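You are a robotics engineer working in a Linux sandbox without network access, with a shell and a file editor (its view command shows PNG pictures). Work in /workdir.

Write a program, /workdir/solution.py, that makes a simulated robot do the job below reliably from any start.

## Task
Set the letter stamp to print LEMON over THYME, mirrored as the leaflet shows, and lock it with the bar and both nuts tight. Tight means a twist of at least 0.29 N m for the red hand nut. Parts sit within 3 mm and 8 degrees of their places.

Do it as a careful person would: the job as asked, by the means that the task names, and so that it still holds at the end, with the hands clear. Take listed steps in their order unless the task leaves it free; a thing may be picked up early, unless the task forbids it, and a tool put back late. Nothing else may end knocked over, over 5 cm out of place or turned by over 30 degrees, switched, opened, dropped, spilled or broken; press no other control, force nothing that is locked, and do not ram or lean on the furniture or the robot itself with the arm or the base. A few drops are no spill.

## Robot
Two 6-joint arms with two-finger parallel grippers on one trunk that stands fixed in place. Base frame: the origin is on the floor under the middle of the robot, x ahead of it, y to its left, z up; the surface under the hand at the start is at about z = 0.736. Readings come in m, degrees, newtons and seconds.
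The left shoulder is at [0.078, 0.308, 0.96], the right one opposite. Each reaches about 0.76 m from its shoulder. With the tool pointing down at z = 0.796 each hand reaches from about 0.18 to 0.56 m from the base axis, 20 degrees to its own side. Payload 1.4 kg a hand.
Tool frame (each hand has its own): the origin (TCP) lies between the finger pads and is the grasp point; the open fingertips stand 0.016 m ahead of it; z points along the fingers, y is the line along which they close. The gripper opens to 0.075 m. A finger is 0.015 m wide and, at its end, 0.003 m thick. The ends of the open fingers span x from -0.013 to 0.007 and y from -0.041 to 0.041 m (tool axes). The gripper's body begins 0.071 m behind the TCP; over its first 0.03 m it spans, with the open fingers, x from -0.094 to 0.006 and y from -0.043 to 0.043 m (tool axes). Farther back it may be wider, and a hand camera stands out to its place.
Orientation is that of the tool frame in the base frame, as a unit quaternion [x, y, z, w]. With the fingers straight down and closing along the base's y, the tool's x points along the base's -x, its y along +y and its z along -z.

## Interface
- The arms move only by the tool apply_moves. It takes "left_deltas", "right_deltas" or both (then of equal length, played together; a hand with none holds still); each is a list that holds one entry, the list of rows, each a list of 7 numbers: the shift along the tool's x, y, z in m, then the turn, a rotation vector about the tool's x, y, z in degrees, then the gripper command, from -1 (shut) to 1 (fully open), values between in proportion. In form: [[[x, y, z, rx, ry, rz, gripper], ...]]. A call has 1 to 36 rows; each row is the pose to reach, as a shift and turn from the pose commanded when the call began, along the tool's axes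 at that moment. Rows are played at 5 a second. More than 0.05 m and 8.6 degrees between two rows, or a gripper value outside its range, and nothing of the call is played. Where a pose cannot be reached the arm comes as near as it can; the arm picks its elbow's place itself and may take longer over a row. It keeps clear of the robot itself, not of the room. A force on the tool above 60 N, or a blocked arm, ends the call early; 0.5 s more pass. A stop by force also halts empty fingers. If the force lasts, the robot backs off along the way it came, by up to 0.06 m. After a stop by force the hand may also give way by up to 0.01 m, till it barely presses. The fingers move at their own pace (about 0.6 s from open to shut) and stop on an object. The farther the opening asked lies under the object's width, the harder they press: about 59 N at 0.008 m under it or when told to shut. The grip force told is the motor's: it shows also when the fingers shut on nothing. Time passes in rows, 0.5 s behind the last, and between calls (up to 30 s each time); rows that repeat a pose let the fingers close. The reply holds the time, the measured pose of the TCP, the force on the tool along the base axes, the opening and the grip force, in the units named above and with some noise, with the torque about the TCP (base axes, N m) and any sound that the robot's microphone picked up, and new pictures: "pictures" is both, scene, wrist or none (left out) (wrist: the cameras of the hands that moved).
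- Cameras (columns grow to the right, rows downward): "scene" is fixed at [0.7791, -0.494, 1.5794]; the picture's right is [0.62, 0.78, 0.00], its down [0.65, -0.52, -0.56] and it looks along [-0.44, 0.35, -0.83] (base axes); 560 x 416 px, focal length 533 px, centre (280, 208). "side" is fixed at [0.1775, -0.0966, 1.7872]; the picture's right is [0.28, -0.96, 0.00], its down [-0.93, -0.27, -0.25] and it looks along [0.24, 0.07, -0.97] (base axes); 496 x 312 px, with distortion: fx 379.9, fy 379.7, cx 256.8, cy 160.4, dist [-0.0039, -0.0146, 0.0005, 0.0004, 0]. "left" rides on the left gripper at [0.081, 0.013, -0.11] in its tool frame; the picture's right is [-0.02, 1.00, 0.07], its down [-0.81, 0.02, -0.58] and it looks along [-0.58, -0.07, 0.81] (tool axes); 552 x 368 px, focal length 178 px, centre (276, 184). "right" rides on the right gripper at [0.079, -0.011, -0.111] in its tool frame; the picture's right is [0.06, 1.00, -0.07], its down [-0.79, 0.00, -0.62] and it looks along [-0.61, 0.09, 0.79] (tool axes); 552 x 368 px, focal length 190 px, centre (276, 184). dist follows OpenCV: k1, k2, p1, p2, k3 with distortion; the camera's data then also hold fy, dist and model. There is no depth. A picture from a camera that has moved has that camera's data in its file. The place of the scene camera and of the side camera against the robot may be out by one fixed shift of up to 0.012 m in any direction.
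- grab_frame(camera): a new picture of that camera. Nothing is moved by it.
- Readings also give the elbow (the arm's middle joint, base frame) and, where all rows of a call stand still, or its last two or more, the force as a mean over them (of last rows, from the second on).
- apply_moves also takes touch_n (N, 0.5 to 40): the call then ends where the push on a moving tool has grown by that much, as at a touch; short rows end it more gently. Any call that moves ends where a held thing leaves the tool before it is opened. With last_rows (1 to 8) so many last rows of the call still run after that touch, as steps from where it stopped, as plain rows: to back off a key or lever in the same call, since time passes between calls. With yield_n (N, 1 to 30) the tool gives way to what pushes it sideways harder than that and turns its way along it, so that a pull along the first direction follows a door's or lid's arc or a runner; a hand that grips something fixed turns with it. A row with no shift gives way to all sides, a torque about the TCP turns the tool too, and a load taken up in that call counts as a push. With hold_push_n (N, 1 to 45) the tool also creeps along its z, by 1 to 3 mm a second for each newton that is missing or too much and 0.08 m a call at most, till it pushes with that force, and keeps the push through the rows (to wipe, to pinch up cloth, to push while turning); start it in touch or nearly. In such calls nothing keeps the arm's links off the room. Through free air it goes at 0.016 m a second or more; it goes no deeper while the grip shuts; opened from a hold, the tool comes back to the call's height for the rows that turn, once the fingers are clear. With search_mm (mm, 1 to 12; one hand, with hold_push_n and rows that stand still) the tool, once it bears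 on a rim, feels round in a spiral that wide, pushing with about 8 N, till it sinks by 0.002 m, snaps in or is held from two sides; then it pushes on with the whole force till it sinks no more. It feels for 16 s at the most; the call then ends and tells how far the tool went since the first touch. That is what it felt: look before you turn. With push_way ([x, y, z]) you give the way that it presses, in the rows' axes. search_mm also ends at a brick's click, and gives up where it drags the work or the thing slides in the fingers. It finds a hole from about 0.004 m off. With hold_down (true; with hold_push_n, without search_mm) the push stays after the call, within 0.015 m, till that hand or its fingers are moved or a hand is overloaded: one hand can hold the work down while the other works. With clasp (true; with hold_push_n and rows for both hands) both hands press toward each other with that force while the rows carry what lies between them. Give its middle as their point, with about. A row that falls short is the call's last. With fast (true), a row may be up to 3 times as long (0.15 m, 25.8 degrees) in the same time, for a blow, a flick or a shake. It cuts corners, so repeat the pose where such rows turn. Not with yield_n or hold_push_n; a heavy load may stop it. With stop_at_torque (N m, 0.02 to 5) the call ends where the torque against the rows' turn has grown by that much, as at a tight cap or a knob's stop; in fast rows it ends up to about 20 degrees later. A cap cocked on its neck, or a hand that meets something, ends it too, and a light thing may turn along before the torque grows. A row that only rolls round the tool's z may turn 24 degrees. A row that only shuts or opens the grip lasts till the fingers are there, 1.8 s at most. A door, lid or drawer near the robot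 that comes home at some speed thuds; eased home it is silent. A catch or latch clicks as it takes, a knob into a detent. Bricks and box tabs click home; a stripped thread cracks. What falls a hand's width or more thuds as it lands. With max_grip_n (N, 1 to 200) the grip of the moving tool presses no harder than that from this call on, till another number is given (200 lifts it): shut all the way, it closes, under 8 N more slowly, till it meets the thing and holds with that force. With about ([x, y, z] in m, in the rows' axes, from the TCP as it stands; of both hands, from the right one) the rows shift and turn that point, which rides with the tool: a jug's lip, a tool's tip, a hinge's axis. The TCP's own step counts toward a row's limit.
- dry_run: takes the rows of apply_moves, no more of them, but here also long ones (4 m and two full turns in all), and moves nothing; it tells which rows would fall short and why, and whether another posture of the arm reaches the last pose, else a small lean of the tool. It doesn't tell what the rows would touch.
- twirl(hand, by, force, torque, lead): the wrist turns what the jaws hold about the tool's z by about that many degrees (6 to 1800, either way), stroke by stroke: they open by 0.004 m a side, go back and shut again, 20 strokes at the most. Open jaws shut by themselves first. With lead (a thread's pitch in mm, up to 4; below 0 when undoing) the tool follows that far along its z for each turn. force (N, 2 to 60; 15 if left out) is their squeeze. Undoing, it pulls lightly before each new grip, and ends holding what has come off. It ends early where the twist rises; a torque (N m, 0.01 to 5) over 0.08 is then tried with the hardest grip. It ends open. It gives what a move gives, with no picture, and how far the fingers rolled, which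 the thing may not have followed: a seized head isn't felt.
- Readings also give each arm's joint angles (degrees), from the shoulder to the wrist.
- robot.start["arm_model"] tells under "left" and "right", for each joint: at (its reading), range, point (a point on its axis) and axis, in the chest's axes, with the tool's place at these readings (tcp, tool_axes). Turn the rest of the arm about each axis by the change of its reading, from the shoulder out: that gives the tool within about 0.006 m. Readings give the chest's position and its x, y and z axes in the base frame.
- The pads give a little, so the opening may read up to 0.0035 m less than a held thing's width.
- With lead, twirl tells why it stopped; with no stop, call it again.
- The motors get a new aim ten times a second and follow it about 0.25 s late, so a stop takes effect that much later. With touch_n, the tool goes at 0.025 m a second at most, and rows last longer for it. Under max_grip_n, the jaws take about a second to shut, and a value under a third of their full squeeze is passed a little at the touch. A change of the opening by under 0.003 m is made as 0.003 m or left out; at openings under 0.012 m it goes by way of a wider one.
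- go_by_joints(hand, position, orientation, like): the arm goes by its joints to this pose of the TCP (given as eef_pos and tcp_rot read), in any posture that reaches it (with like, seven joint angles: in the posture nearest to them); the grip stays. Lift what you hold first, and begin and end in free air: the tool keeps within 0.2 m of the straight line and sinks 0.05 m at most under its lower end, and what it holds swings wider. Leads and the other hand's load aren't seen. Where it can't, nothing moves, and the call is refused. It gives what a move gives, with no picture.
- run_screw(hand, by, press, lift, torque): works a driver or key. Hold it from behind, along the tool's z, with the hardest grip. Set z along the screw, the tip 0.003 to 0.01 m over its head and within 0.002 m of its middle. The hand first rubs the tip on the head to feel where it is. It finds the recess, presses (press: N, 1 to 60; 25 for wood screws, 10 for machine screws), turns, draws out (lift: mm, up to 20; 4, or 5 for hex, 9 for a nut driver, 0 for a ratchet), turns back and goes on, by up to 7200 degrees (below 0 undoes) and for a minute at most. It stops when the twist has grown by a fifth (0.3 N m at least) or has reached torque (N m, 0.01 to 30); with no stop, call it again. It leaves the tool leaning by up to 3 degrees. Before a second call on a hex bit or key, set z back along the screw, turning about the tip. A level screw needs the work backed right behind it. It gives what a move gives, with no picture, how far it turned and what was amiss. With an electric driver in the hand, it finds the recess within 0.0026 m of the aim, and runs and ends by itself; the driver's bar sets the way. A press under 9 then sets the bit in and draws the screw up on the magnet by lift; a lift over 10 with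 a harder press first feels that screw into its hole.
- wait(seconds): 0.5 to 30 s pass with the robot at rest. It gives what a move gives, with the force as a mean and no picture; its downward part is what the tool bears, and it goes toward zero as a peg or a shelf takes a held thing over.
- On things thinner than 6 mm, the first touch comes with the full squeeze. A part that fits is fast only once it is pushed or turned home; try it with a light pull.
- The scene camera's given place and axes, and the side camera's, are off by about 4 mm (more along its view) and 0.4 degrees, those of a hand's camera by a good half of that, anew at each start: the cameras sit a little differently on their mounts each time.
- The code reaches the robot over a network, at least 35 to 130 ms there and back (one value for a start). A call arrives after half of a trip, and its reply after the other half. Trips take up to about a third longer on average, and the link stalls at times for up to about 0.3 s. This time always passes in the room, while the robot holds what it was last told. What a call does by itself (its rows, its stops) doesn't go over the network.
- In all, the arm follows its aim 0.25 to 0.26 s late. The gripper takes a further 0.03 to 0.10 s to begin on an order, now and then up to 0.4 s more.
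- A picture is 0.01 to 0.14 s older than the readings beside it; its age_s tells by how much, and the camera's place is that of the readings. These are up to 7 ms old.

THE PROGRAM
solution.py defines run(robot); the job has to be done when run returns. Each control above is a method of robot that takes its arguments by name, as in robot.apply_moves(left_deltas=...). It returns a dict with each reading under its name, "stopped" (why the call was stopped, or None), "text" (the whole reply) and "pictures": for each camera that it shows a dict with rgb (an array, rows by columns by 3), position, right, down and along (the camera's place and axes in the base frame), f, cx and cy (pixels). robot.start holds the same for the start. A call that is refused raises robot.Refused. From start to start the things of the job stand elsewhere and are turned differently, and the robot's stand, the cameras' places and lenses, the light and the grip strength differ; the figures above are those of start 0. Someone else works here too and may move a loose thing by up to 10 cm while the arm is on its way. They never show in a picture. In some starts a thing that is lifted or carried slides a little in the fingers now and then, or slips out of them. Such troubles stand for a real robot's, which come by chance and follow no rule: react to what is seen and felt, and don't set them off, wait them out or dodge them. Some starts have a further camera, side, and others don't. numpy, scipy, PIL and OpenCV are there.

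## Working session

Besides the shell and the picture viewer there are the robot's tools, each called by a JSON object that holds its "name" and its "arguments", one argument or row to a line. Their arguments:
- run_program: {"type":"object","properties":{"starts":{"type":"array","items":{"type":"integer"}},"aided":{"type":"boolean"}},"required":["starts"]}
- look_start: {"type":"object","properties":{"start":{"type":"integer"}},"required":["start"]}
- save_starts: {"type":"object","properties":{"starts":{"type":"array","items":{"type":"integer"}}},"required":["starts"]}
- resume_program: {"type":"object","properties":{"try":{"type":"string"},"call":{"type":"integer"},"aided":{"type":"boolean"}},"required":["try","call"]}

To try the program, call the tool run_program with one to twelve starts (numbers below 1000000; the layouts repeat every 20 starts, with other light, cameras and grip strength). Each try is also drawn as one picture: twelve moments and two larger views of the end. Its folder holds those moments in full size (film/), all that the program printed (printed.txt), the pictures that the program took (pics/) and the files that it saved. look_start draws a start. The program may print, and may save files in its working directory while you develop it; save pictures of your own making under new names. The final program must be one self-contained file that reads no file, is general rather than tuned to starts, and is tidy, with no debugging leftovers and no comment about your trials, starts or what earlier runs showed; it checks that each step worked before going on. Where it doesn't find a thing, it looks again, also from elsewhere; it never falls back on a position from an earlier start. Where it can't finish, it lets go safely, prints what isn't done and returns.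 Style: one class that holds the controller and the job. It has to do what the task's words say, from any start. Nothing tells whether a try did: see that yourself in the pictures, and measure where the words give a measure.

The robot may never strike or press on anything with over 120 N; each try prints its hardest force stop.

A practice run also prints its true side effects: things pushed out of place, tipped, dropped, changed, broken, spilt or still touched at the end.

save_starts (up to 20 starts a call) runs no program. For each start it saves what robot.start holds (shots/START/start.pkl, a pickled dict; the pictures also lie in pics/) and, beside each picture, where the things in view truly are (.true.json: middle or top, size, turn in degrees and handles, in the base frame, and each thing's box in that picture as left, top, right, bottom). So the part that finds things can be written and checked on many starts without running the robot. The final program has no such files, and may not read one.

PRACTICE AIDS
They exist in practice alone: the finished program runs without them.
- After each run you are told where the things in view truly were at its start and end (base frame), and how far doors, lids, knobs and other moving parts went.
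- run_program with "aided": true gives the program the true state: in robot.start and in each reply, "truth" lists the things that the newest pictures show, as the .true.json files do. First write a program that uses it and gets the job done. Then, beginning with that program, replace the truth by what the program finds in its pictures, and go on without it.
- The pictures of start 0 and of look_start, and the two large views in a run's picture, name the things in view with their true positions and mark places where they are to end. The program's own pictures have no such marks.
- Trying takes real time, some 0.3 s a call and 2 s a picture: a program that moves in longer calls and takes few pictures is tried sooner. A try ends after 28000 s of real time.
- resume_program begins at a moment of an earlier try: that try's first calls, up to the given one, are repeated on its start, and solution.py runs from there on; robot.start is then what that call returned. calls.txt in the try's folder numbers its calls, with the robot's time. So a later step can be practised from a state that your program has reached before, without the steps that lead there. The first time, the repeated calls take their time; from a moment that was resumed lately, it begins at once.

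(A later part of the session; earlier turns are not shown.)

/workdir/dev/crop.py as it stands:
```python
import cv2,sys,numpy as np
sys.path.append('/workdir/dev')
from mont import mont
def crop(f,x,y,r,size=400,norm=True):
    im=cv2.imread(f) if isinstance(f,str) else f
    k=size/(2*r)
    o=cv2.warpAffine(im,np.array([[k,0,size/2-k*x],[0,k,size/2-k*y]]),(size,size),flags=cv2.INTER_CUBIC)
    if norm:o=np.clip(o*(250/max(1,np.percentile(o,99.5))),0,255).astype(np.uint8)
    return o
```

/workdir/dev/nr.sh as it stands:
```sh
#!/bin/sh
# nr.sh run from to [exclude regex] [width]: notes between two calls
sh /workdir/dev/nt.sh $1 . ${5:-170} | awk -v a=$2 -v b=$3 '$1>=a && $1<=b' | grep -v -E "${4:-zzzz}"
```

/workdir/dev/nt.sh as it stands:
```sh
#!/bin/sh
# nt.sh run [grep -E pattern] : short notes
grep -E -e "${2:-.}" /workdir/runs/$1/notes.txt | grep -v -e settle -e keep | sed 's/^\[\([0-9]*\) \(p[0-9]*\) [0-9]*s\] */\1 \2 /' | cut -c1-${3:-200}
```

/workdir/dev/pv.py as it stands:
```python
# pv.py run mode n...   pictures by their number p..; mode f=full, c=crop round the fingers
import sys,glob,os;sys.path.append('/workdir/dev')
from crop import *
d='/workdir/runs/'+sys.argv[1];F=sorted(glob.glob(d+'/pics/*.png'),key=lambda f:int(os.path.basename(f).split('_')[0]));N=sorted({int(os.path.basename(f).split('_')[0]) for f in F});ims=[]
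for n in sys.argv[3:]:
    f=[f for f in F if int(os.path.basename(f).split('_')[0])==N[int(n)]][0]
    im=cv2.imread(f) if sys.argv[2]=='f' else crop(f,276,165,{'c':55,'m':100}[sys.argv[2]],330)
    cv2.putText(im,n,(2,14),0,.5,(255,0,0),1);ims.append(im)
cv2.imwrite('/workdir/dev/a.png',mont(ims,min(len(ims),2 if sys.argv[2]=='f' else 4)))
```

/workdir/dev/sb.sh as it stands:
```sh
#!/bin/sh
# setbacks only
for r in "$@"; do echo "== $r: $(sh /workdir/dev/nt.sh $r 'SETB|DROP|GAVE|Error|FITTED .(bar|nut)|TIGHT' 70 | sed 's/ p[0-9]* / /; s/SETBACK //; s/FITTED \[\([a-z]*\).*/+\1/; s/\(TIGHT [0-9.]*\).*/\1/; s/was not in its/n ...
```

{"name": "run_program", "arguments": {
  "starts": [217,106,100,104,214,108,110,112,115,105,109,119],
  "aided": true
}}

```text
start 217: the program ran to its end; ended at 1838 s after 1031 calls; force stops 0; side effects: none; picture: runs/045_start217/film.png
truly, at the start (base frame, m): letter stamp block middle [0.647, -0.188, 0.775], turned -64.0 degrees; letter l block middle [0.528, -0.13, 0.767], turned -138.0 degrees; letter e block middle [0.435, -0.451, 0.767], turned 17.0 degrees; letter m block middle [0.455, -0.14, 0.767], turned -65.0 degrees; letter o block middle [0.554, -0.165, 0.767], turned -152.0 degrees; letter n block middle [0.524, -0.279, 0.767], turned 160.0 degrees; letter t block middle [0.472, 0.04, 0.767], turned -39.0 degrees; letter h block middle [0.57, 0.057, 0.771], turned 44.0 degrees; letter y block middle [0.556, -0.33, 0.767], turned -69.0 degrees; letter m block middle [0.476, -0.101, 0.767], turned -131.0 degrees; letter e block middle [0.49, -0.03, 0.767], turned -145.0 degrees; brass lock bar middle [0.503, -0.248, 0.754], turned -91.0 degrees; red hand nut middle [0.744, -0.217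, 0.756], turned 73.0 degrees; red hand nut middle [0.47, -0.397, 0.756], turned -107.0 degrees; letter a block middle [0.598, 0.027, 0.771], turned -91.0 degrees; short type mat middle [0.627, -0.439, 0.752], turned -92.0 degrees
truly, at the end (base frame, m): letter stamp block middle [0.465, -0.015, 0.775], turned -106.0 degrees; letter l block middle [0.457, 0.023, 0.791], turned 74.0 degrees; letter e block middle [0.473, -0.053, 0.791], turned 74.0 degrees; letter m block middle [0.476, -0.037, 0.791], turned 74.0 degrees; letter o block middle [0.443, -0.027, 0.791], turned -105.0 degrees; letter n block middle [0.439, -0.043, 0.791], turned -106.0 degrees; letter t block middle [0.49, 0.013, 0.791], turned 74.0 degrees; letter h block middle [0.486, -0.004, 0.791], turned 74.0 degrees; letter y block middle [0.481, -0.02, 0.791], turned 74.0 degrees; letter m block middle [0.448, -0.01, 0.791], turned 74.0 degrees; letter e block middle [0.452, 0.006, 0.791], turned 74.0 degrees; brass lock bar middle [0.464, -0.015, 0.787], turned 74.0 degrees; red hand nut middle [0.485, 0.056, 0.798], turned -96.0 degrees; red hand nut middle [0.444, -0.087, 0.798], turned -86.0 degrees; short type mat middle [0.628, -0.439, 0.752], turned -91.0 degrees

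start 106: the program ran to its end; ended at 2035 s after 1161 calls; force stops 0; side effects: none; picture: runs/045_start106/film.png
truly, at the start (base frame, m): letter stamp block middle [0.546, -0.028, 0.764], turned -172.0 degrees; letter l block middle [0.702, -0.281, 0.756], turned 93.0 degrees; letter e block middle [0.461, 0.337, 0.756], turned 179.0 degrees; letter m block middle [0.489, -0.119, 0.756], turned 120.0 degrees; letter o block middle [0.625, 0.183, 0.756], turned 4.0 degrees; letter n block middle [0.507, -0.477, 0.756], turned -146.0 degrees; letter t block middle [0.672, 0.09, 0.756], turned -4.0 degrees; letter h block middle [0.353, 0.039, 0.756], turned 23.0 degrees; letter y block middle [0.432, -0.195, 0.756], turned -65.0 degrees; letter m block middle [0.353, 0.106, 0.756], turned -10.0 degrees; letter e block middle [0.691, 0.229, 0.756], turned 29.0 degrees; brass lock bar middle [0.404, -0.059, 0.743], turned -89.0 degrees; red hand nut middle [0.385, -0.216, 0.745], turned -38.0 degrees; red hand nut middle [0.381, -0.336, 0.745], turned 74.0 degrees; letter a block middle [0.489, 0.142, 0.76], turned -90.0 degrees; long type mat middle [0.522, 0.17, 0.741], turned -85.0 degrees
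truly, at the end (base frame, m): letter stamp block middle [0.399, -0.049, 0.764], turned 95.0 degrees; letter l block middle [0.42, -0.082, 0.781], turned -85.0 degrees; letter e block middle [0.418, -0.065, 0.781], turned -85.0 degrees; letter m block middle [0.417, -0.048, 0.781], turned -85.0 degrees; letter o block middle [0.415, -0.03, 0.781], turned -85.0 degrees; letter n block middle [0.414, -0.013, 0.781], turned -85.0 degrees; letter t block middle [0.385, -0.084, 0.781], turned -86.0 degrees; letter h block middle [0.383, -0.068, 0.781], turned 95.0 degrees; letter y block middle [0.381, -0.05, 0.781], turned -86.0 degrees; letter m block middle [0.38, -0.033, 0.781], turned -85.0 degrees; letter e block middle [0.378, -0.016, 0.781], turned -85.0 degrees; brass lock bar middle [0.4, -0.049, 0.776], turned 95.0 degrees; red hand nut middle [0.393, 0.026, 0.787], turned -24.0 degrees; red hand nut middle [0.405, -0.124, 0.787], turned 62.0 degrees; letter a block middle [0.489, 0.142, 0.76], turned -90.0 degrees; short type mat middle [0.566, -0.303, 0.741], turned -85.0 degrees

start 100: the program ran to its end; ended at 1783 s after 1008 calls; force stops 0; side effects: none; picture: runs/045_start100/film.png
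truly, at the start (base frame, m): letter stamp block middle [0.448, -0.168, 0.759], turned 13.0 degrees; letter l block middle [0.328, -0.05, 0.752], turned 63.0 degrees; letter e block middle [0.446, 0.005, 0.752], turned -38.0 degrees; letter m block middle [0.471, -0.073, 0.752], turned 161.0 degrees; letter o block middle [0.52, -0.031, 0.752], turned 110.0 degrees; letter n block middle [0.423, 0.264, 0.756], turned 131.0 degrees; letter t block middle [0.41, -0.036, 0.752], turned -160.0 degrees; letter h block middle [0.328, 0.016, 0.752], turned -36.0 degrees; letter y block middle [0.556, 0.106, 0.752], turned -44.0 degrees; letter m block middle [0.509, -0.432, 0.752], turned -114.0 degrees; letter e block middle [0.339, -0.328, 0.752], turned 88.0 degrees; brass lock bar middle [0.266, -0.101, 0.74], turned -86.0 degrees; red hand nut middle [0.418, 0.339, 0.742], turned 141.0 degrees; red hand nut middle [0.277, -0.267, 0.742], turned 25.0 degrees; short type mat middle [0.446, -0.315, 0.738], turned -90.0 degrees; letter r block middle [0.48, 0.185, 0.756], turned -88.0 degrees
truly, at the end (base frame, m): letter stamp block middle [0.341, -0.093, 0.759], turned -72.0 degrees; letter l block middle [0.366, -0.118, 0.774], turned -72.0 degrees; letter e block middle [0.317, -0.069, 0.774], turned -72.0 degrees; letter m block middle [0.356, -0.089, 0.774], turned -71.0 degrees; letter o block middle [0.352, -0.074, 0.774], turned -72.0 degrees; letter n block middle [0.347, -0.06, 0.774], turned -71.0 degrees; letter t block middle [0.336, -0.127, 0.774], turned -71.0 degrees; letter h block middle [0.331, -0.113, 0.774], turned -72.0 degrees; letter y block middle [0.326, -0.099, 0.774], turned -71.0 degrees; letter m block middle [0.321, -0.084, 0.774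], turned -72.0 degrees; letter e block middle [0.361, -0.103, 0.774], turned -72.0 degrees; brass lock bar middle [0.341, -0.093, 0.77], turned -72.0 degrees; red hand nut middle [0.32, -0.03, 0.779], turned -177.0 degrees; red hand nut middle [0.362, -0.157, 0.779], turned 87.0 degrees; short type mat middle [0.446, -0.315, 0.738], turned -90.0 degrees; letter a block middle [0.41, 0.135, 0.756], turned -95.0 degrees

start 104: the program ran to its end; ended at 1568 s after 939 calls; force stops 0; side effects: none; picture: runs/045_start104/film.png
truly, at the start (base frame, m): letter stamp block middle [0.502, -0.185, 0.758], turned -52.0 degrees; letter l block middle [0.584, 0.297, 0.749], turned 169.0 degrees; letter e block middle [0.508, -0.37, 0.753], turned -148.0 degrees; letter m block middle [0.311, -0.067, 0.749], turned -145.0 degrees; letter o block middle [0.649, -0.201, 0.749], turned -63.0 degrees; letter n block middle [0.309, -0.44, 0.749], turned 66.0 degrees; letter t block middle [0.382, 0.084, 0.749], turned -86.0 degrees; letter h block middle [0.351, -0.21, 0.749], turned -66.0 degrees; letter y block middle [0.608, -0.436, 0.749], turned -25.0 degrees; letter m block middle [0.634, -0.117, 0.749], turned 180.0 degrees; letter e block middle [0.701, 0.162, 0.749], turned -118.0 degrees; brass lock bar middle [0.384, -0.105, 0.736], turned -92.0 degrees; red hand nut middle [0.4, 0.161, 0.739], turned 102.0 degrees; red hand nut middle [0.352, -0.269, 0.739], turned 124.0 degrees; letter a block middle [0.495, 0.082, 0.753], turned -98.0 degrees; long type mat middle [0.531, 0.106, 0.734], turned -92.0 degrees
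truly, at the end (base frame, m): letter stamp block middle [0.382, -0.109, 0.758], turned -90.0 degrees; letter l block middle [0.364, -0.074, 0.774], turned 89.0 degrees; letter e block middle [0.364, -0.092, 0.774], turned 88.0 degrees; letter m block middle [0.399, -0.127, 0.774], turned 89.0 degrees; letter o block middle [0.364, -0.127, 0.774], turned 89.0 degrees; letter n block middle [0.364, -0.144, 0.774], turned 89.0 degrees; letter t block middle [0.4, -0.075, 0.774], turned 88.0 degrees; letter h block middle [0.4, -0.092, 0.774], turned -91.0 degrees; letter y block middle [0.4, -0.11, 0.774], turned 89.0 degrees; letter m block middle [0.364, -0.109, 0.774], turned 89.0 degrees; letter e block middle [0.399, -0.145, 0.774], turned 90.0 degrees; brass lock bar middle [0.382, -0.11, 0.77], turned -91.0 degrees; red hand nut middle [0.383, -0.033, 0.781], turned -86.0 degrees; red hand nut middle [0.382, -0.185, 0.781], turned -7.0 degrees; short type mat middle [0.491, -0.417, 0.734], turned -83.0 degrees; letter a block middle [0.495, 0.082, 0.753], turned -98.0 degrees

start 214: the program ran to its end; ended at 3420 s after 1692 calls; force stops 0; side effects: none; picture: runs/045_start214/film.png
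truly, at the start (base frame, m): letter stamp block middle [0.549, -0.13, 0.759], turned -162.0 degrees; letter l block middle [0.657, 0.258, 0.742], turned 43.0 degrees; letter e block middle [0.397, -0.046, 0.751], turned -103.0 degrees; letter m block middle [0.332, -0.021, 0.751], turned 55.0 degrees; letter o block middle [0.503, 0.027, 0.751], turned -62.0 degrees; letter n block middle [0.361, -0.255, 0.751], turned 147.0 degrees; letter t block middle [0.444, 0.191, 0.751], turned 85.0 degrees; letter h block middle [0.37, 0.148, 0.751], turned 18.0 degrees; letter y block middle [0.428, 0.001, 0.751], turned 90.0 degrees; letter m block middle [0.381, -0.349, 0.751], turned 99.0 degrees; letter e block middle [0.447, -0.268, 0.751], turned 86.0 degrees; brass lock bar middle [0.428, -0.163, 0.739], turned -77.0 degrees; red hand nut middle [0.433, 0.054, 0.742], turned 138.0 degrees; red hand nut middle [0.377, -0.172, 0.742], turned -95.0 degrees; short type mat middle [0.558, -0.346, 0.738], turned -87.0 degrees
truly, at the end (base frame, m): letter stamp block middle [0.549, -0.13, 0.759], turned -162.0 degrees; letter l block middle [0.648, 0.233, 0.742], turned 45.0 degrees; letter e block middle [0.397, -0.046, 0.751], turned -103.0 degrees; letter m block middle [0.332, -0.021, 0.751], turned 55.0 degrees; letter o block middle [0.503, 0.027, 0.751], turned -62.0 degrees; letter n block middle [0.361, -0.255, 0.751], turned 147.0 degrees; letter t block middle [0.444, 0.191, 0.751], turned 85.0 degrees; letter h block middle [0.37, 0.148, 0.751], turned 18.0 degrees; letter y block middle [0.428, 0.001, 0.751], turned 90.0 degrees; letter m block middle [0.381, -0.349, 0.751], turned 99.0 degrees; letter e block middle [0.447, -0.268, 0.751], turned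 86.0 degrees; brass lock bar middle [0.428, -0.163, 0.739], turned -77.0 degrees; red hand nut middle [0.433, 0.054, 0.742], turned 138.0 degrees; red hand nut middle [0.377, -0.172, 0.742], turned -95.0 degrees; short type mat middle [0.558, -0.346, 0.738], turned -87.0 degrees; letter a block middle [0.53, 0.141, 0.755], turned -88.0 degrees
Not done, as the L is out of reach: L, E, M, O, N, T, H, Y, M, E, bar, nut, nut

start 108: the program ran to its end; ended at 1573 s after 940 calls; force stops 0; side effects: none; picture: runs/045_start108/film.png
truly, at the start (base frame, m): letter stamp block middle [0.498, -0.089, 0.764], turned -81.0 degrees; letter l block middle [0.58, -0.216, 0.755], turned 131.0 degrees; letter e block middle [0.383, -0.356, 0.755], turned 160.0 degrees; letter m block middle [0.41, -0.019, 0.755], turned -153.0 degrees; letter o block middle [0.637, 0.232, 0.755], turned 2.0 degrees; letter n block middle [0.334, 0.033, 0.755], turned -86.0 degrees; letter t block middle [0.612, -0.182, 0.755], turned 26.0 degrees; letter h block middle [0.35, -0.24, 0.755], turned 47.0 degrees; letter y block middle [0.431, 0.246, 0.759], turned 107.0 degrees; letter m block middle [0.6, -0.073, 0.755], turned -138.0 degrees; letter e block middle [0.54, -0.424, 0.759], turned 54.0 degrees; brass lock bar middle [0.402, -0.136, 0.742], turned -101.0 degrees; red hand nut middle [0.326, -0.132, 0.745], turned -38.0 degrees; red hand nut middle [0.469, -0.229, 0.745], turned 126.0 degrees; short type mat middle [0.562, -0.355, 0.74], turned -95.0 degrees; letter a block middle [0.474, 0.122, 0.759], turned -92.0 degrees
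truly, at the end (base frame, m): letter stamp block middle [0.393, -0.073, 0.764], turned -86.0 degrees; letter l block middle [0.373, -0.04, 0.78], turned 94.0 degrees; letter e block middle [0.413, -0.106, 0.78], turned 94.0 degrees; letter m block middle [0.412, -0.089, 0.78], turned 94.0 degrees; letter o block middle [0.377, -0.091, 0.78], turned 94.0 degrees; letter n block middle [0.378, -0.108, 0.78], turned 94.0 degrees; letter t block middle [0.409, -0.038, 0.78], turned 94.0 degrees; letter h block middle [0.409, -0.055, 0.78], turned -86.0 degrees; letter y block middle [0.41, -0.072, 0.78], turned 93.0 degrees; letter m block middle [0.375, -0.074, 0.78], turned 94.0 degrees; letter e block middle [0.375, -0.057, 0.78], turned 94.0 degrees; brass lock bar middle [0.393, -0.073, 0.775], turned -86.0 degrees; red hand nut middle [0.398, -0.147, 0.786], turned 85.0 degrees; red hand nut middle [0.388, 0.001, 0.786], turned -138.0 degrees; short type mat middle [0.562, -0.355, 0.74], turned -95.0 degrees; letter a block middle [0.474, 0.122, 0.759], turned -92.0 degrees

start 110: the program ran to its end; ended at 1675 s after 962 calls; force stops 0; side effects: none; picture: runs/045_start110/film.png
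truly, at the start (base frame, m): letter stamp block middle [0.463, -0.113, 0.766], turned -171.0 degrees; letter l block middle [0.298, -0.069, 0.758], turned -124.0 degrees; letter e block middle [0.338, -0.262, 0.758], turned -7.0 degrees; letter m block middle [0.297, -0.191, 0.758], turned 76.0 degrees; letter o block middle [0.502, -0.019, 0.758], turned 86.0 degrees; letter n block middle [0.281, 0.099, 0.758], turned -37.0 degrees; letter t block middle [0.282, 0.151, 0.758], turned -94.0 degrees; letter h block middle [0.551, 0.001, 0.758], turned -55.0 degrees; letter y block middle [0.402, -0.021, 0.758], turned -175.0 degrees; letter m block middle [0.546, 0.122, 0.758], turned -121.0 degrees; letter e block middle [0.286, -0.135, 0.758], turned -174.0 degrees; brass lock bar middle [0.322, 0.064, 0.746], turned -96.0 degrees; red hand nut middle [0.454, 0.048, 0.749], turned 124.0 degrees; red hand nut middle [0.451, -0.389, 0.749], turned 24.0 degrees; letter a block middle [0.406, 0.185, 0.762], turned -92.0 degrees; long type mat middle [0.44, 0.212, 0.744], turned -87.0 degrees
truly, at the end (base frame, m): letter stamp block middle [0.41, -0.045, 0.766], turned 109.0 degrees; letter l block middle [0.436, -0.071, 0.782], turned -71.0 degrees; letter e block middle [0.384, -0.02, 0.782], turned -70.0 degrees; letter m block middle [0.389, -0.035, 0.782], turned -70.0 degrees; letter o block middle [0.421, -0.024, 0.782], turned -71.0 degrees; letter n block middle [0.415, -0.009, 0.782], turned 109.0 degrees; letter t block middle [0.404, -0.081, 0.782], turned -71.0 degrees; letter h block middle [0.399, -0.066, 0.782], turned 110.0 degrees; letter y block middle [0.394, -0.051, 0.782], turned -71.0 degrees; letter m block middle [0.426, -0.04,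 0.782], turned -71.0 degrees; letter e block middle [0.431, -0.055, 0.782], turned -71.0 degrees; brass lock bar middle [0.41, -0.045, 0.777], turned 109.0 degrees; red hand nut middle [0.433, -0.111, 0.788], turned 179.0 degrees; red hand nut middle [0.387, 0.021, 0.788], turned -164.0 degrees; letter a block middle [0.406, 0.185, 0.762], turned -92.0 degrees; letter r block middle [0.473, 0.239, 0.762], turned -85.0 degrees

start 112: the program ran to its end; ended at 1649 s after 973 calls; force stops 0; side effects: none; picture: runs/045_start112/film.png
truly, at the start (base frame, m): letter stamp block middle [0.522, 0.033, 0.766], turned 89.0 degrees; letter l block middle [0.673, -0.286, 0.757], turned -25.0 degrees; letter e block middle [0.455, 0.234, 0.761], turned 90.0 degrees; letter m block middle [0.323, 0.094, 0.757], turned -145.0 degrees; letter o block middle [0.527, -0.265, 0.761], turned 66.0 degrees; letter n block middle [0.447, 0.406, 0.761], turned 67.0 degrees; letter t block middle [0.428, -0.196, 0.757], turned -113.0 degrees; letter h block middle [0.673, -0.105, 0.757], turned 173.0 degrees; letter y block middle [0.669, 0.076, 0.757], turned -170.0 degrees; letter m block middle [0.316, 0.319, 0.757], turned 106.0 degrees; letter e block middle [0.445, 0.129, 0.757], turned 120.0 degrees; brass lock bar middle [0.385, -0.016, 0.745], turned -111.0 degrees; red hand nut middle [0.355, 0.226, 0.747], turned -162.0 degrees; red hand nut middle [0.673, 0.012, 0.747], turned -75.0 degrees; letter a block middle [0.474, 0.3, 0.761], turned -88.0 degrees; long type mat middle [0.505, 0.329, 0.743], turned -83.0 degrees
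truly, at the end (base frame, m): letter stamp block middle [0.401, -0.059, 0.766], turned 115.0 degrees; letter l block middle [0.431, -0.082, 0.782], turned -65.0 degrees; letter e block middle [0.372, -0.036, 0.782], turned -65.0 degrees; letter m block middle [0.417, -0.052, 0.782], turned -65.0 degrees; letter o block middle [0.41, -0.036, 0.782], turned -65.0 degrees; letter n block middle [0.403, -0.021, 0.782], turned -65.0 degrees; letter t block middle [0.4, -0.096, 0.782], turned -65.0 degrees; letter h block middle [0.393, -0.081, 0.782], turned 115.0 degrees; letter y block middle [0.386, -0.067, 0.782], turned -65.0 degrees; letter m block middle [0.379, -0.051, 0.782], turned -65.0 degrees; letter e block middle [0.424, -0.067, 0.782], turned -65.0 degrees; brass lock bar middle [0.401, -0.058, 0.777], turned 115.0 degrees; red hand nut middle [0.37, 0.007, 0.788], turned 20.0 degrees; red hand nut middle [0.432, -0.124, 0.788], turned 30.0 degrees; letter a block middle [0.474, 0.3, 0.761], turned -88.0 degrees; long type mat middle [0.505, 0.329, 0.743], turned -83.0 degrees

start 115: the program ran to its end; ended at 1716 s after 1011 calls; force stops 0; side effects: none; picture: runs/045_start115/film.png
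truly, at the start (base frame, m): letter stamp block middle [0.489, -0.044, 0.761], turned 114.0 degrees; letter l block middle [0.399, 0.25, 0.753], turned 168.0 degrees; letter e block middle [0.609, -0.032, 0.753], turned 38.0 degrees; letter m block middle [0.607, -0.186, 0.753], turned -142.0 degrees; letter o block middle [0.553, 0.286, 0.757], turned -105.0 degrees; letter n block middle [0.416, -0.219, 0.753], turned 123.0 degrees; letter t block middle [0.516, 0.233, 0.757], turned 118.0 degrees; letter h block middle [0.397, 0.161, 0.753], turned -153.0 degrees; letter y block middle [0.404, -0.126, 0.753], turned -158.0 degrees; letter m block middle [0.342, -0.11, 0.753], turned -150.0 degrees; letter e block middle [0.361, 0.121, 0.753], turned 11.0 degrees; brass lock bar middle [0.396, 0.05, 0.741], turned -101.0 degrees; red hand nut middle [0.448, 0.258, 0.744], turned 48.0 degrees; red hand nut middle [0.323, -0.385, 0.744], turned 178.0 degrees; short type mat middle [0.516, -0.285, 0.74], turned -95.0 degrees
truly, at the end (base frame, m): letter stamp block middle [0.413, -0.089, 0.761], turned 102.0 degrees; letter l block middle [0.436, -0.116, 0.776], turned -78.0 degrees; letter e block middle [0.432, -0.101, 0.776], turned -78.0 degrees; letter m block middle [0.393, -0.078, 0.776], turned -78.0 degrees; letter o block middle [0.425, -0.07, 0.776], turned 102.0 degrees; letter n block middle [0.422, -0.055, 0.776], turned -78.0 degrees; letter t block middle [0.404, -0.123, 0.776], turned -78.0 degrees; letter h block middle [0.4, -0.108, 0.776], turned -78.0 degrees; letter y block middle [0.397, -0.093, 0.776], turned -78.0 degrees; letter m block middle [0.429, -0.086, 0.776], turned -78.0 degrees; letter e block middle [0.39, -0.062,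 0.776], turned -78.0 degrees; brass lock bar middle [0.412, -0.089, 0.772], turned -78.0 degrees; red hand nut middle [0.427, -0.156, 0.782], turned -27.0 degrees; red hand nut middle [0.398, -0.022, 0.782], turned 176.0 degrees; short type mat middle [0.516, -0.285, 0.74], turned -95.0 degrees; letter a block middle [0.54, 0.194, 0.757], turned -110.0 degrees

start 105: the program ran to its end; ended at 1772 s after 1029 calls; force stops 0; side effects: none; picture: runs/045_start105/film.png
truly, at the start (base frame, m): letter stamp block middle [0.414, -0.191, 0.764], turned 89.0 degrees; letter l block middle [0.527, -0.134, 0.756], turned -162.0 degrees; letter e block middle [0.201, -0.368, 0.756], turned -143.0 degrees; letter m block middle [0.506, -0.101, 0.756], turned -60.0 degrees; letter o block middle [0.255, 0.115, 0.756], turned -141.0 degrees; letter n block middle [0.26, -0.388, 0.756], turned 112.0 degrees; letter t block middle [0.551, -0.231, 0.756], turned 54.0 degrees; letter h block middle [0.486, -0.522, 0.756], turned 80.0 degrees; letter y block middle [0.432, -0.073, 0.756], turned -111.0 degrees; letter m block middle [0.346, -0.098, 0.756], turned 30.0 degrees; letter e block middle [0.541, 0.044, 0.756], turned -102.0 degrees; brass lock bar middle [0.243, -0.255, 0.744], turned -94.0 degrees; red hand nut middle [0.535, 0.195, 0.746], turned -109.0 degrees; red hand nut middle [0.316, -0.208, 0.746], turned 46.0 degrees; letter a block middle [0.377, 0.044, 0.76], turned -95.0 degrees; long type mat middle [0.412, 0.069, 0.742], turned -90.0 degrees
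truly, at the end (base frame, m): letter stamp block middle [0.31, -0.16, 0.764], turned 99.0 degrees; letter l block middle [0.333, -0.19, 0.78], turned -80.0 degrees; letter e block middle [0.288, -0.13, 0.78], turned -80.0 degrees; letter m block middle [0.291, -0.147, 0.78], turned -81.0 degrees; letter o block middle [0.325, -0.141, 0.78], turned -81.0 degrees; letter n block middle [0.321, -0.125, 0.78], turned -81.0 degrees; letter t block middle [0.299, -0.196, 0.78], turned -81.0 degrees; letter h block middle [0.296, -0.179, 0.78], turned -81.0 degrees; letter y block middle [0.293, -0.163, 0.78], turned -81.0 degrees; letter m block middle [0.327, -0.157, 0.78], turned -81.0 degrees; letter e block middle [0.33, -0.174, 0.78], turned -81.0 degrees; brass lock bar middle [0.31, -0.16, 0.776], turned -80.0 degrees; red hand nut middle [0.298, -0.089, 0.786], turned 138.0 degrees; red hand nut middle [0.322, -0.232, 0.786], turned -41.0 degrees; short type mat middle [0.412, -0.406, 0.742], turned -90.0 degrees; letter r block middle [0.447, 0.094, 0.76], turned -88.0 degrees

start 109: the program ran to its end; ended at 1601 s after 924 calls; force stops 0; side effects: none; picture: runs/045_start109/film.png
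truly, at the start (base frame, m): letter stamp block middle [0.55, 0.04, 0.761], turned 175.0 degrees; letter l block middle [0.484, 0.15, 0.757], turned -157.0 degrees; letter e block middle [0.385, 0.284, 0.753], turned 111.0 degrees; letter m block middle [0.6, 0.332, 0.757], turned -157.0 degrees; letter o block middle [0.701, 0.312, 0.753], turned -37.0 degrees; letter n block middle [0.354, -0.188, 0.753], turned 44.0 degrees; letter t block middle [0.394, -0.329, 0.753], turned -67.0 degrees; letter h block middle [0.399, 0.084, 0.753], turned -8.0 degrees; letter y block middle [0.535, -0.155, 0.757], turned 106.0 degrees; letter m block middle [0.474, -0.192, 0.756], turned 67.0 degrees; letter e block middle [0.549, 0.388, 0.753], turned 111.0 degrees; brass lock bar middle [0.406, -0.073, 0.74], turned -88.0 degrees; red hand nut middle [0.561, -0.055, 0.742], turned -8.0 degrees; red hand nut middle [0.425, -0.269, 0.742], turned -96.0 degrees; short type mat middle [0.559, -0.216, 0.737], turned -82.0 degrees; letter a block middle [0.512, 0.208, 0.757], turned -90.0 degrees
truly, at the end (base frame, m): letter stamp block middle [0.45, -0.009, 0.761], turned -134.0 degrees; letter l block middle [0.461, 0.029, 0.778], turned 45.0 degrees; letter e block middle [0.439, -0.047, 0.778], turned 47.0 degrees; letter m block middle [0.437, 0.004, 0.778], turned 46.0 degrees; letter o block middle [0.425, -0.009, 0.778], turned -134.0 degrees; letter n block middle [0.413, -0.022, 0.778], turned 47.0 degrees; letter t block middle [0.487, 0.003, 0.778], turned 46.0 degrees; letter h block middle [0.475, -0.009, 0.778], turned 46.0 degrees; letter y block middle [0.463, -0.022, 0.778], turned 46.0 degrees; letter m block middle [0.451, -0.034, 0.778], turned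 46.0 degrees; letter e block middle [0.449, 0.016, 0.778], turned 46.0 degrees; brass lock bar middle [0.449, -0.009, 0.774], turned 46.0 degrees; red hand nut middle [0.503, 0.046, 0.785], turned -54.0 degrees; red hand nut middle [0.397, -0.064, 0.785], turned -107.0 degrees; letter a block middle [0.512, 0.208, 0.757], turned -90.0 degrees; long type mat middle [0.544, 0.236, 0.737], turned -84.0 degrees

start 119: the program ran to its end; ended at 1635 s after 982 calls; force stops 0; side effects: none; picture: runs/045_start119/film.png
truly, at the start (base frame, m): letter stamp block middle [0.42, -0.045, 0.758], turned -110.0 degrees; letter l block middle [0.244, 0.255, 0.75], turned -135.0 degrees; letter e block middle [0.582, 0.084, 0.75], turned 8.0 degrees; letter m block middle [0.548, -0.177, 0.754], turned -18.0 degrees; letter o block middle [0.505, 0.141, 0.754], turned 177.0 degrees; letter n block middle [0.321, 0.064, 0.75], turned 33.0 degrees; letter t block middle [0.617, 0.181, 0.75], turned 86.0 degrees; letter h block middle [0.422, -0.187, 0.754], turned 19.0 degrees; letter y block middle [0.369, 0.136, 0.754], turned 31.0 degrees; letter m block middle [0.319, -0.257, 0.75], turned -167.0 degrees; letter e block middle [0.549, -0.046, 0.75], turned -46.0 degrees; brass lock bar middle [0.294, -0.075, 0.738], turned -97.0 degrees; red hand nut middle [0.514, 0.386, 0.74], turned -161.0 degrees; red hand nut middle [0.484, -0.41, 0.74], turned 134.0 degrees; letter a block middle [0.401, 0.18, 0.754], turned -87.0 degrees; long type mat middle [0.432, 0.21, 0.736], turned -82.0 degrees
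truly, at the end (base frame, m): letter stamp block middle [0.411, -0.064, 0.758], turned -119.0 degrees; letter l block middle [0.412, -0.028, 0.773], turned 61.0 degrees; letter e block middle [0.404, -0.042, 0.773], turned 61.0 degrees; letter m block middle [0.397, -0.056, 0.773], turned 62.0 degrees; letter o block middle [0.389, -0.07, 0.773], turned 61.0 degrees; letter n block middle [0.381, -0.084, 0.773], turned -119.0 degrees; letter t block middle [0.441, -0.043, 0.773], turned 62.0 degrees; letter h block middle [0.433, -0.058, 0.773], turned 62.0 degrees; letter y block middle [0.426, -0.072, 0.773], turned 62.0 degrees; letter m block middle [0.418, -0.086, 0.773], turned 62.0 degrees; letter e block middle [0.41, -0.1, 0.773], turned 62.0 degrees; brass lock bar middle [0.412, -0.063, 0.769], turned -118.0 degrees; red hand nut middle [0.378, -0.125, 0.779], turned -148.0 degrees; red hand nut middle [0.445, -0.002, 0.779], turned 105.0 degrees; letter a block middle [0.401, 0.18, 0.754], turned -87.0 degrees; letter r block middle [0.463, 0.24, 0.754], turned -80.0 degrees
```

```bash
cd /workdir; sh dev/sb.sh $(ls runs | grep ^045) | cut -c1-900
```

```text
== 045_start100: 514 the hand was hindered;571 the bar did not go down;667 +bar;722 +nut;839 TIGHT 0.46;882 +nut;1001 TIGHT 0.45;
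== 045_start104: 638 +bar;675 +nut;783 TIGHT 0.56;825 +nut;933 TIGHT 0.43;
== 045_start105: 667 +bar;713 +nut;845 TIGHT 0.45;888 +nut;1023 TIGHT 0.46;
== 045_start106: 752 +bar;791 +nut;938 TIGHT 0.61;1011 +nut;1155 TIGHT 0.46;
== 045_start108: 621 +bar;661 +nut;764 TIGHT 0.47;833 +nut;934 TIGHT 0.42;
== 045_start109: 530 +bar;565 a part not in place;605 +nut;733 TIGHT 0.43;788 +nut;918 TIGHT 0.47;
== 045_start110: 633 +bar;697 +nut;804 TIGHT 0.43;844 +nut;956 TIGHT 0.42;
== 045_start112: 113 the stamp not in place;611 +bar;677 +nut;801 TIGHT 0.46;844 +nut;966 TIGHT 0.42;
== 045_start115: 82 the load slipped out;82 DROPPED bar;85 the place was not free;390 the place was not free;677 +bar;740 +nut;849 TIGHT 0.44;892 +nut;1004 TIGHT 0.46;
== 045_start119: 567 +bar;643 +nut;772 TIGHT 0.43;848 +nut;975 TIGHT 0.47;
== 045_start214: 84 a part not in place;88 a part not in place;92 a part not in place;98 a part not in place;103 a part not in place;108 a part not in place;117 a part not in place;123 a part not in place;1267 a part not in place;1690 GAVE UP the L is out of reach;
== 045_start217: 656 +bar;756 +nut;862 TIGHT 0.44;915 +nut;1025 TIGHT 0.45;
```

```bash
cd /workdir; sh dev/nt.sh 045_start214 'rake|berth|SETBACK|plan |things|GAVE' 220 | head -40
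```

```text
65 p34 things stamp:2.83(-3,-0,-6;1) nut:1.93(-3,-0,5;-0) E:1.84(-1,1,3;2) Y:1.74(-4,1,7;1) E:1.59(-3,-0,-1;0) M:1.41(-2,2,10;-1) T:1.41(-2,0,4;0) A:1.40(-2,-0,2;-0) bar:1.24(-2,-1,4;-0) nut:1.23(-2,1,4;-0) M:0.96(-4,-1,
65 p34 berth 10.66 work [14.7] [0.55 -0.13] 18.68 from [0.55 -0.13] 18.68 None 0 []
81 p41 plan ? left cost 11.09 take 0.52 grip 26 slack 0 tilt 39.95 [0.33 0.22]
84 p42 SETBACK a part was not in its place
84 p42 berth 10.66 work [14.7] [0.55 -0.13] 18.68 from [0.55 -0.13] 18.68 None 0 []
86 p43 plan ? left cost 15.12 take 4.55 grip 26 slack 0 tilt 39.98 [0.33 0.22]
88 p44 SETBACK a part was not in its place
88 p44 berth 10.66 work [14.7] [0.55 -0.13] 18.68 from [0.55 -0.13] 18.68 None 0 []
90 p45 plan ? left cost 17.57 take 7 grip 26 slack 0 tilt 39.98 [0.33 0.22]
92 p46 SETBACK a part was not in its place
92 p46 berth 10.66 work [14.7] [0.55 -0.13] 18.68 from [0.55 -0.13] 18.68 None 0 []
96 p48 rake ? left 0.64 45 -20 0.28 [-0.06 0 0]
98 p49 SETBACK a part was not in its place
98 p49 berth 10.66 work [14.7] [0.55 -0.13] 18.68 from [0.55 -0.13] 18.68 None 0 []
101 p50 rake ? left 0.64 45 -20 0.64 [-0.07 -0.01 0]
103 p51 SETBACK a part was not in its place
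103 p51 berth 10.66 work [14.7] [0.55 -0.13] 18.68 from [0.55 -0.13] 18.68 None 0 []
106 p52 rake ? left 0.63 45 -20 0.64 [-0.07 -0.01 0]
108 p53 SETBACK a part was not in its place
109 p53 berth 10.66 work [14.7] [0.55 -0.13] 18.68 from [0.55 -0.13] 18.68 None 0 []
115 p55 rake ? left 0.63 45 -20 0.64 [-0.07 -0.01 0]
117 p56 SETBACK a part was not in its place
118 p56 berth 10.66 work [14.7] [0.55 -0.13] 18.68 from [0.55 -0.13] 18.68 None 0 []
121 p57 rake ? left 0.64 45 -20 0.64 [-0.07 -0.01 0]
123 p58 SETBACK a part was not in its place
123 p58 berth 10.66 work [14.7] [0.55 -0.13] 18.68 from [0.55 -0.13] 18.68 None 0 []
126 p59 rake ? left 0.64 45 -20 0.64 [-0.07 -0.01 0]
136 p61 berth 10.66 work [14.7] [0.55 -0.13] 18.68 from [0.55 -0.13] 18.68 None 0 []
143 p64 rake ? left 0.64 45 -20 0.18 [-0.07 0.01 0]
153 p66 berth 10.66 work [14.7] [0.55 -0.13] 18.68 from [0.55 -0.13] 18.68 None 0 []
162 p70 rake ? left 0.64 45 -20 0.14 [-0.07 0.01 0]
171 p72 berth 10.66 work [14.7] [0.55 -0.13] 18.68 from [0.55 -0.13] 18.68 None 0 []
181 p76 rake ? left 0.64 45 -20 0.13 [-0.07 0.01 0]
190 p78 berth 10.66 work [14.7] [0.55 -0.13] 18.68 from [0.55 -0.13] 18.68 None 0 []
361 p156 rake ? left 0.64 45 -20 0.13 [-0.07 0.01 0]
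370 p158 berth 10.66 work [14.7] [0.55 -0.13] 18.68 from [0.55 -0.13] 18.68 None 0 []
532 p229 rake ? left 0.6 45 -30 0.13 [-0.07 0.01 0]
542 p231 berth 12.66 work [16.7] [0.55 -0.13] 18.68 from [0.55 -0.13] 18.68 None 0 []
549 p234 rake ? left 0.6 45 -30 0.13 [-0.07 0.01 0]
558 p236 berth 12.66 work [16.7] [0.55 -0.13] 18.68 from [0.55 -0.13] 18.68 None 0 []
```

```bash
cd /workdir; sh dev/nr.sh 045_start214 74 192 "settle|berth" 190 | head -70; python3 dev/pv.py 045_start214 f 42 49 60 61
```

```text
74 p38 near ? 0.02 [[? 0.78]]
74 p38 at (!L -4,3,3;-17;T90)
76 p39 near R 0.02 [[R 0.58]]
76 p39 at (-3,3,3;0)
78 p40 near ? 0.02 []
81 p41 near ? 0.02 []
81 p41 plan ? left cost 11.09 take 0.52 grip 26 slack 0 tilt 39.95 [0.33 0.22]
84 p42 confirm ? [0] 0 0 1 [0.01 -0.42 -0.68 -0.07 0 0]
84 p42 SETBACK a part was not in its place
86 p43 near ? 0.02 [[? 0.59]]
86 p43 at (!L -8,-1,3;-17;T90)
86 p43 plan ? left cost 15.12 take 4.55 grip 26 slack 0 tilt 39.98 [0.33 0.22]
88 p44 confirm ? [0] 0 0 1 [0.08 -1.4 -2.4 0.05 -0 0.01]
88 p44 SETBACK a part was not in its place
90 p45 near ? 0.02 [[? 0.59]]
90 p45 at (!L -8,-3,3;-19;T90)
90 p45 plan ? left cost 17.57 take 7 grip 26 slack 0 tilt 39.98 [0.33 0.22]
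92 p46 confirm ? [0.02] 0.02 0 1 [0.04 -1.2 -2 0.05 0 0.01]
92 p46 SETBACK a part was not in its place
94 p47 near ? 0.02 []
94 p47 near ? 0.14 []
96 p48 near ? 0.02 [[? 0.81]]
96 p48 at (!L -3,1,3;-26;T90)
96 p48 rake ? left 0.64 45 -20 0.28 [-0.06 0 0]
98 p49 confirm ? [0] 0 0.88 1 [0.17 1.6 -1.1 -0.02 0 -0]
98 p49 SETBACK a part was not in its place
101 p50 near ? 0.02 [[? 0.69]]
101 p50 at (!L -4,2,3;-7;T90)
101 p50 rake ? left 0.64 45 -20 0.64 [-0.07 -0.01 0]
103 p51 confirm ? [0] 0 0.93 1 [0.14 1.2 -1.4 -0.05 0.01 -0]
103 p51 SETBACK a part was not in its place
106 p52 near ? 0.02 [[? 0.79]]
106 p52 at (!L -3,2,3;-32;T90)
106 p52 rake ? left 0.63 45 -20 0.64 [-0.07 -0.01 0]
108 p53 confirm ? [0] 0 0.78 1 [0.1 0.97 -0.49 -0.01 0 -0]
108 p53 SETBACK a part was not in its place
112 p54 near ? 0.02 []
112 p54 near ? 0.14 []
115 p55 near ? 0.02 [[? 0.82]]
115 p55 at (!L -3,3,3;-29;T90)
115 p55 rake ? left 0.63 45 -20 0.64 [-0.07 -0.01 0]
117 p56 confirm ? [0] 0 0.83 1 [0.1 0.83 -0.68 -0.03 0 -0]
117 p56 SETBACK a part was not in its place
121 p57 near ? 0.02 [[? 0.6]]
121 p57 at (!L -4,3,3;4;T90)
121 p57 rake ? left 0.64 45 -20 0.64 [-0.07 -0.01 0]
123 p58 confirm ? [0] 0 0.81 1 [0.18 1.8 -1.8 -0.05 0 -0]
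123 p58 SETBACK a part was not in its place
126 p59 near ? 0.02 [[? 0.62]]
126 p59 at (!L -4,2,3;-1;T90)
126 p59 rake ? left 0.64 45 -20 0.64 [-0.07 -0.01 0]
128 p60 confirm ? [0 0.52] 0.58 0.86 1 [0.51 4.7 -2.4 0.01 0.01 0]
130 p61 confirm ? [0.16] 0.18 0.77 1 [-0 0.01 -0.03 0.05 -0.02 0.01]
132 p61 touch -5.49 pressed -0.49 [-9.1 0 3.2]
133 p61 touch -6.16 pressed 2.84 [-5.7 0.7 3.9]
134 p61 touch -8.8 pressed 4.2 [-2 1.2 4.7]
139 p62 near ? 0.02 []
139 p62 near ? 0.14 []
141 p63 near ? 0.02 []
141 p63 near ? 0.14 [[? 0.72]]
141 p63 at (!L -7,2,7;-10;T90)
143 p64 near ? 0.02 [[? 0.56]]
143 p64 at (!L -8,-1,3;-16;T90)
143 p64 rake ? left 0.64 45 -20 0.18 [-0.07 0.01 0]
145 p65 confirm ? [0.28 0.6] 0.67 0.93 1 [0.41 3 0.84 0.11 -0.01 -0]
147 p66 confirm ? [0.06 0.6] 0.67 0.93 1 [2 6.4 0.38 -0.19 0.07 -0]
149 p66 touch -4.22 pressed 0.78 [-4.3 0.1 3.3]
150 p66 touch -7.42 pressed 1.58 [-2.2 0.8 3.3]
151 p66 touch -8.8 pressed 4.2 [-2 0.5 5.8]
156 p67 near ? 0.02 []
```

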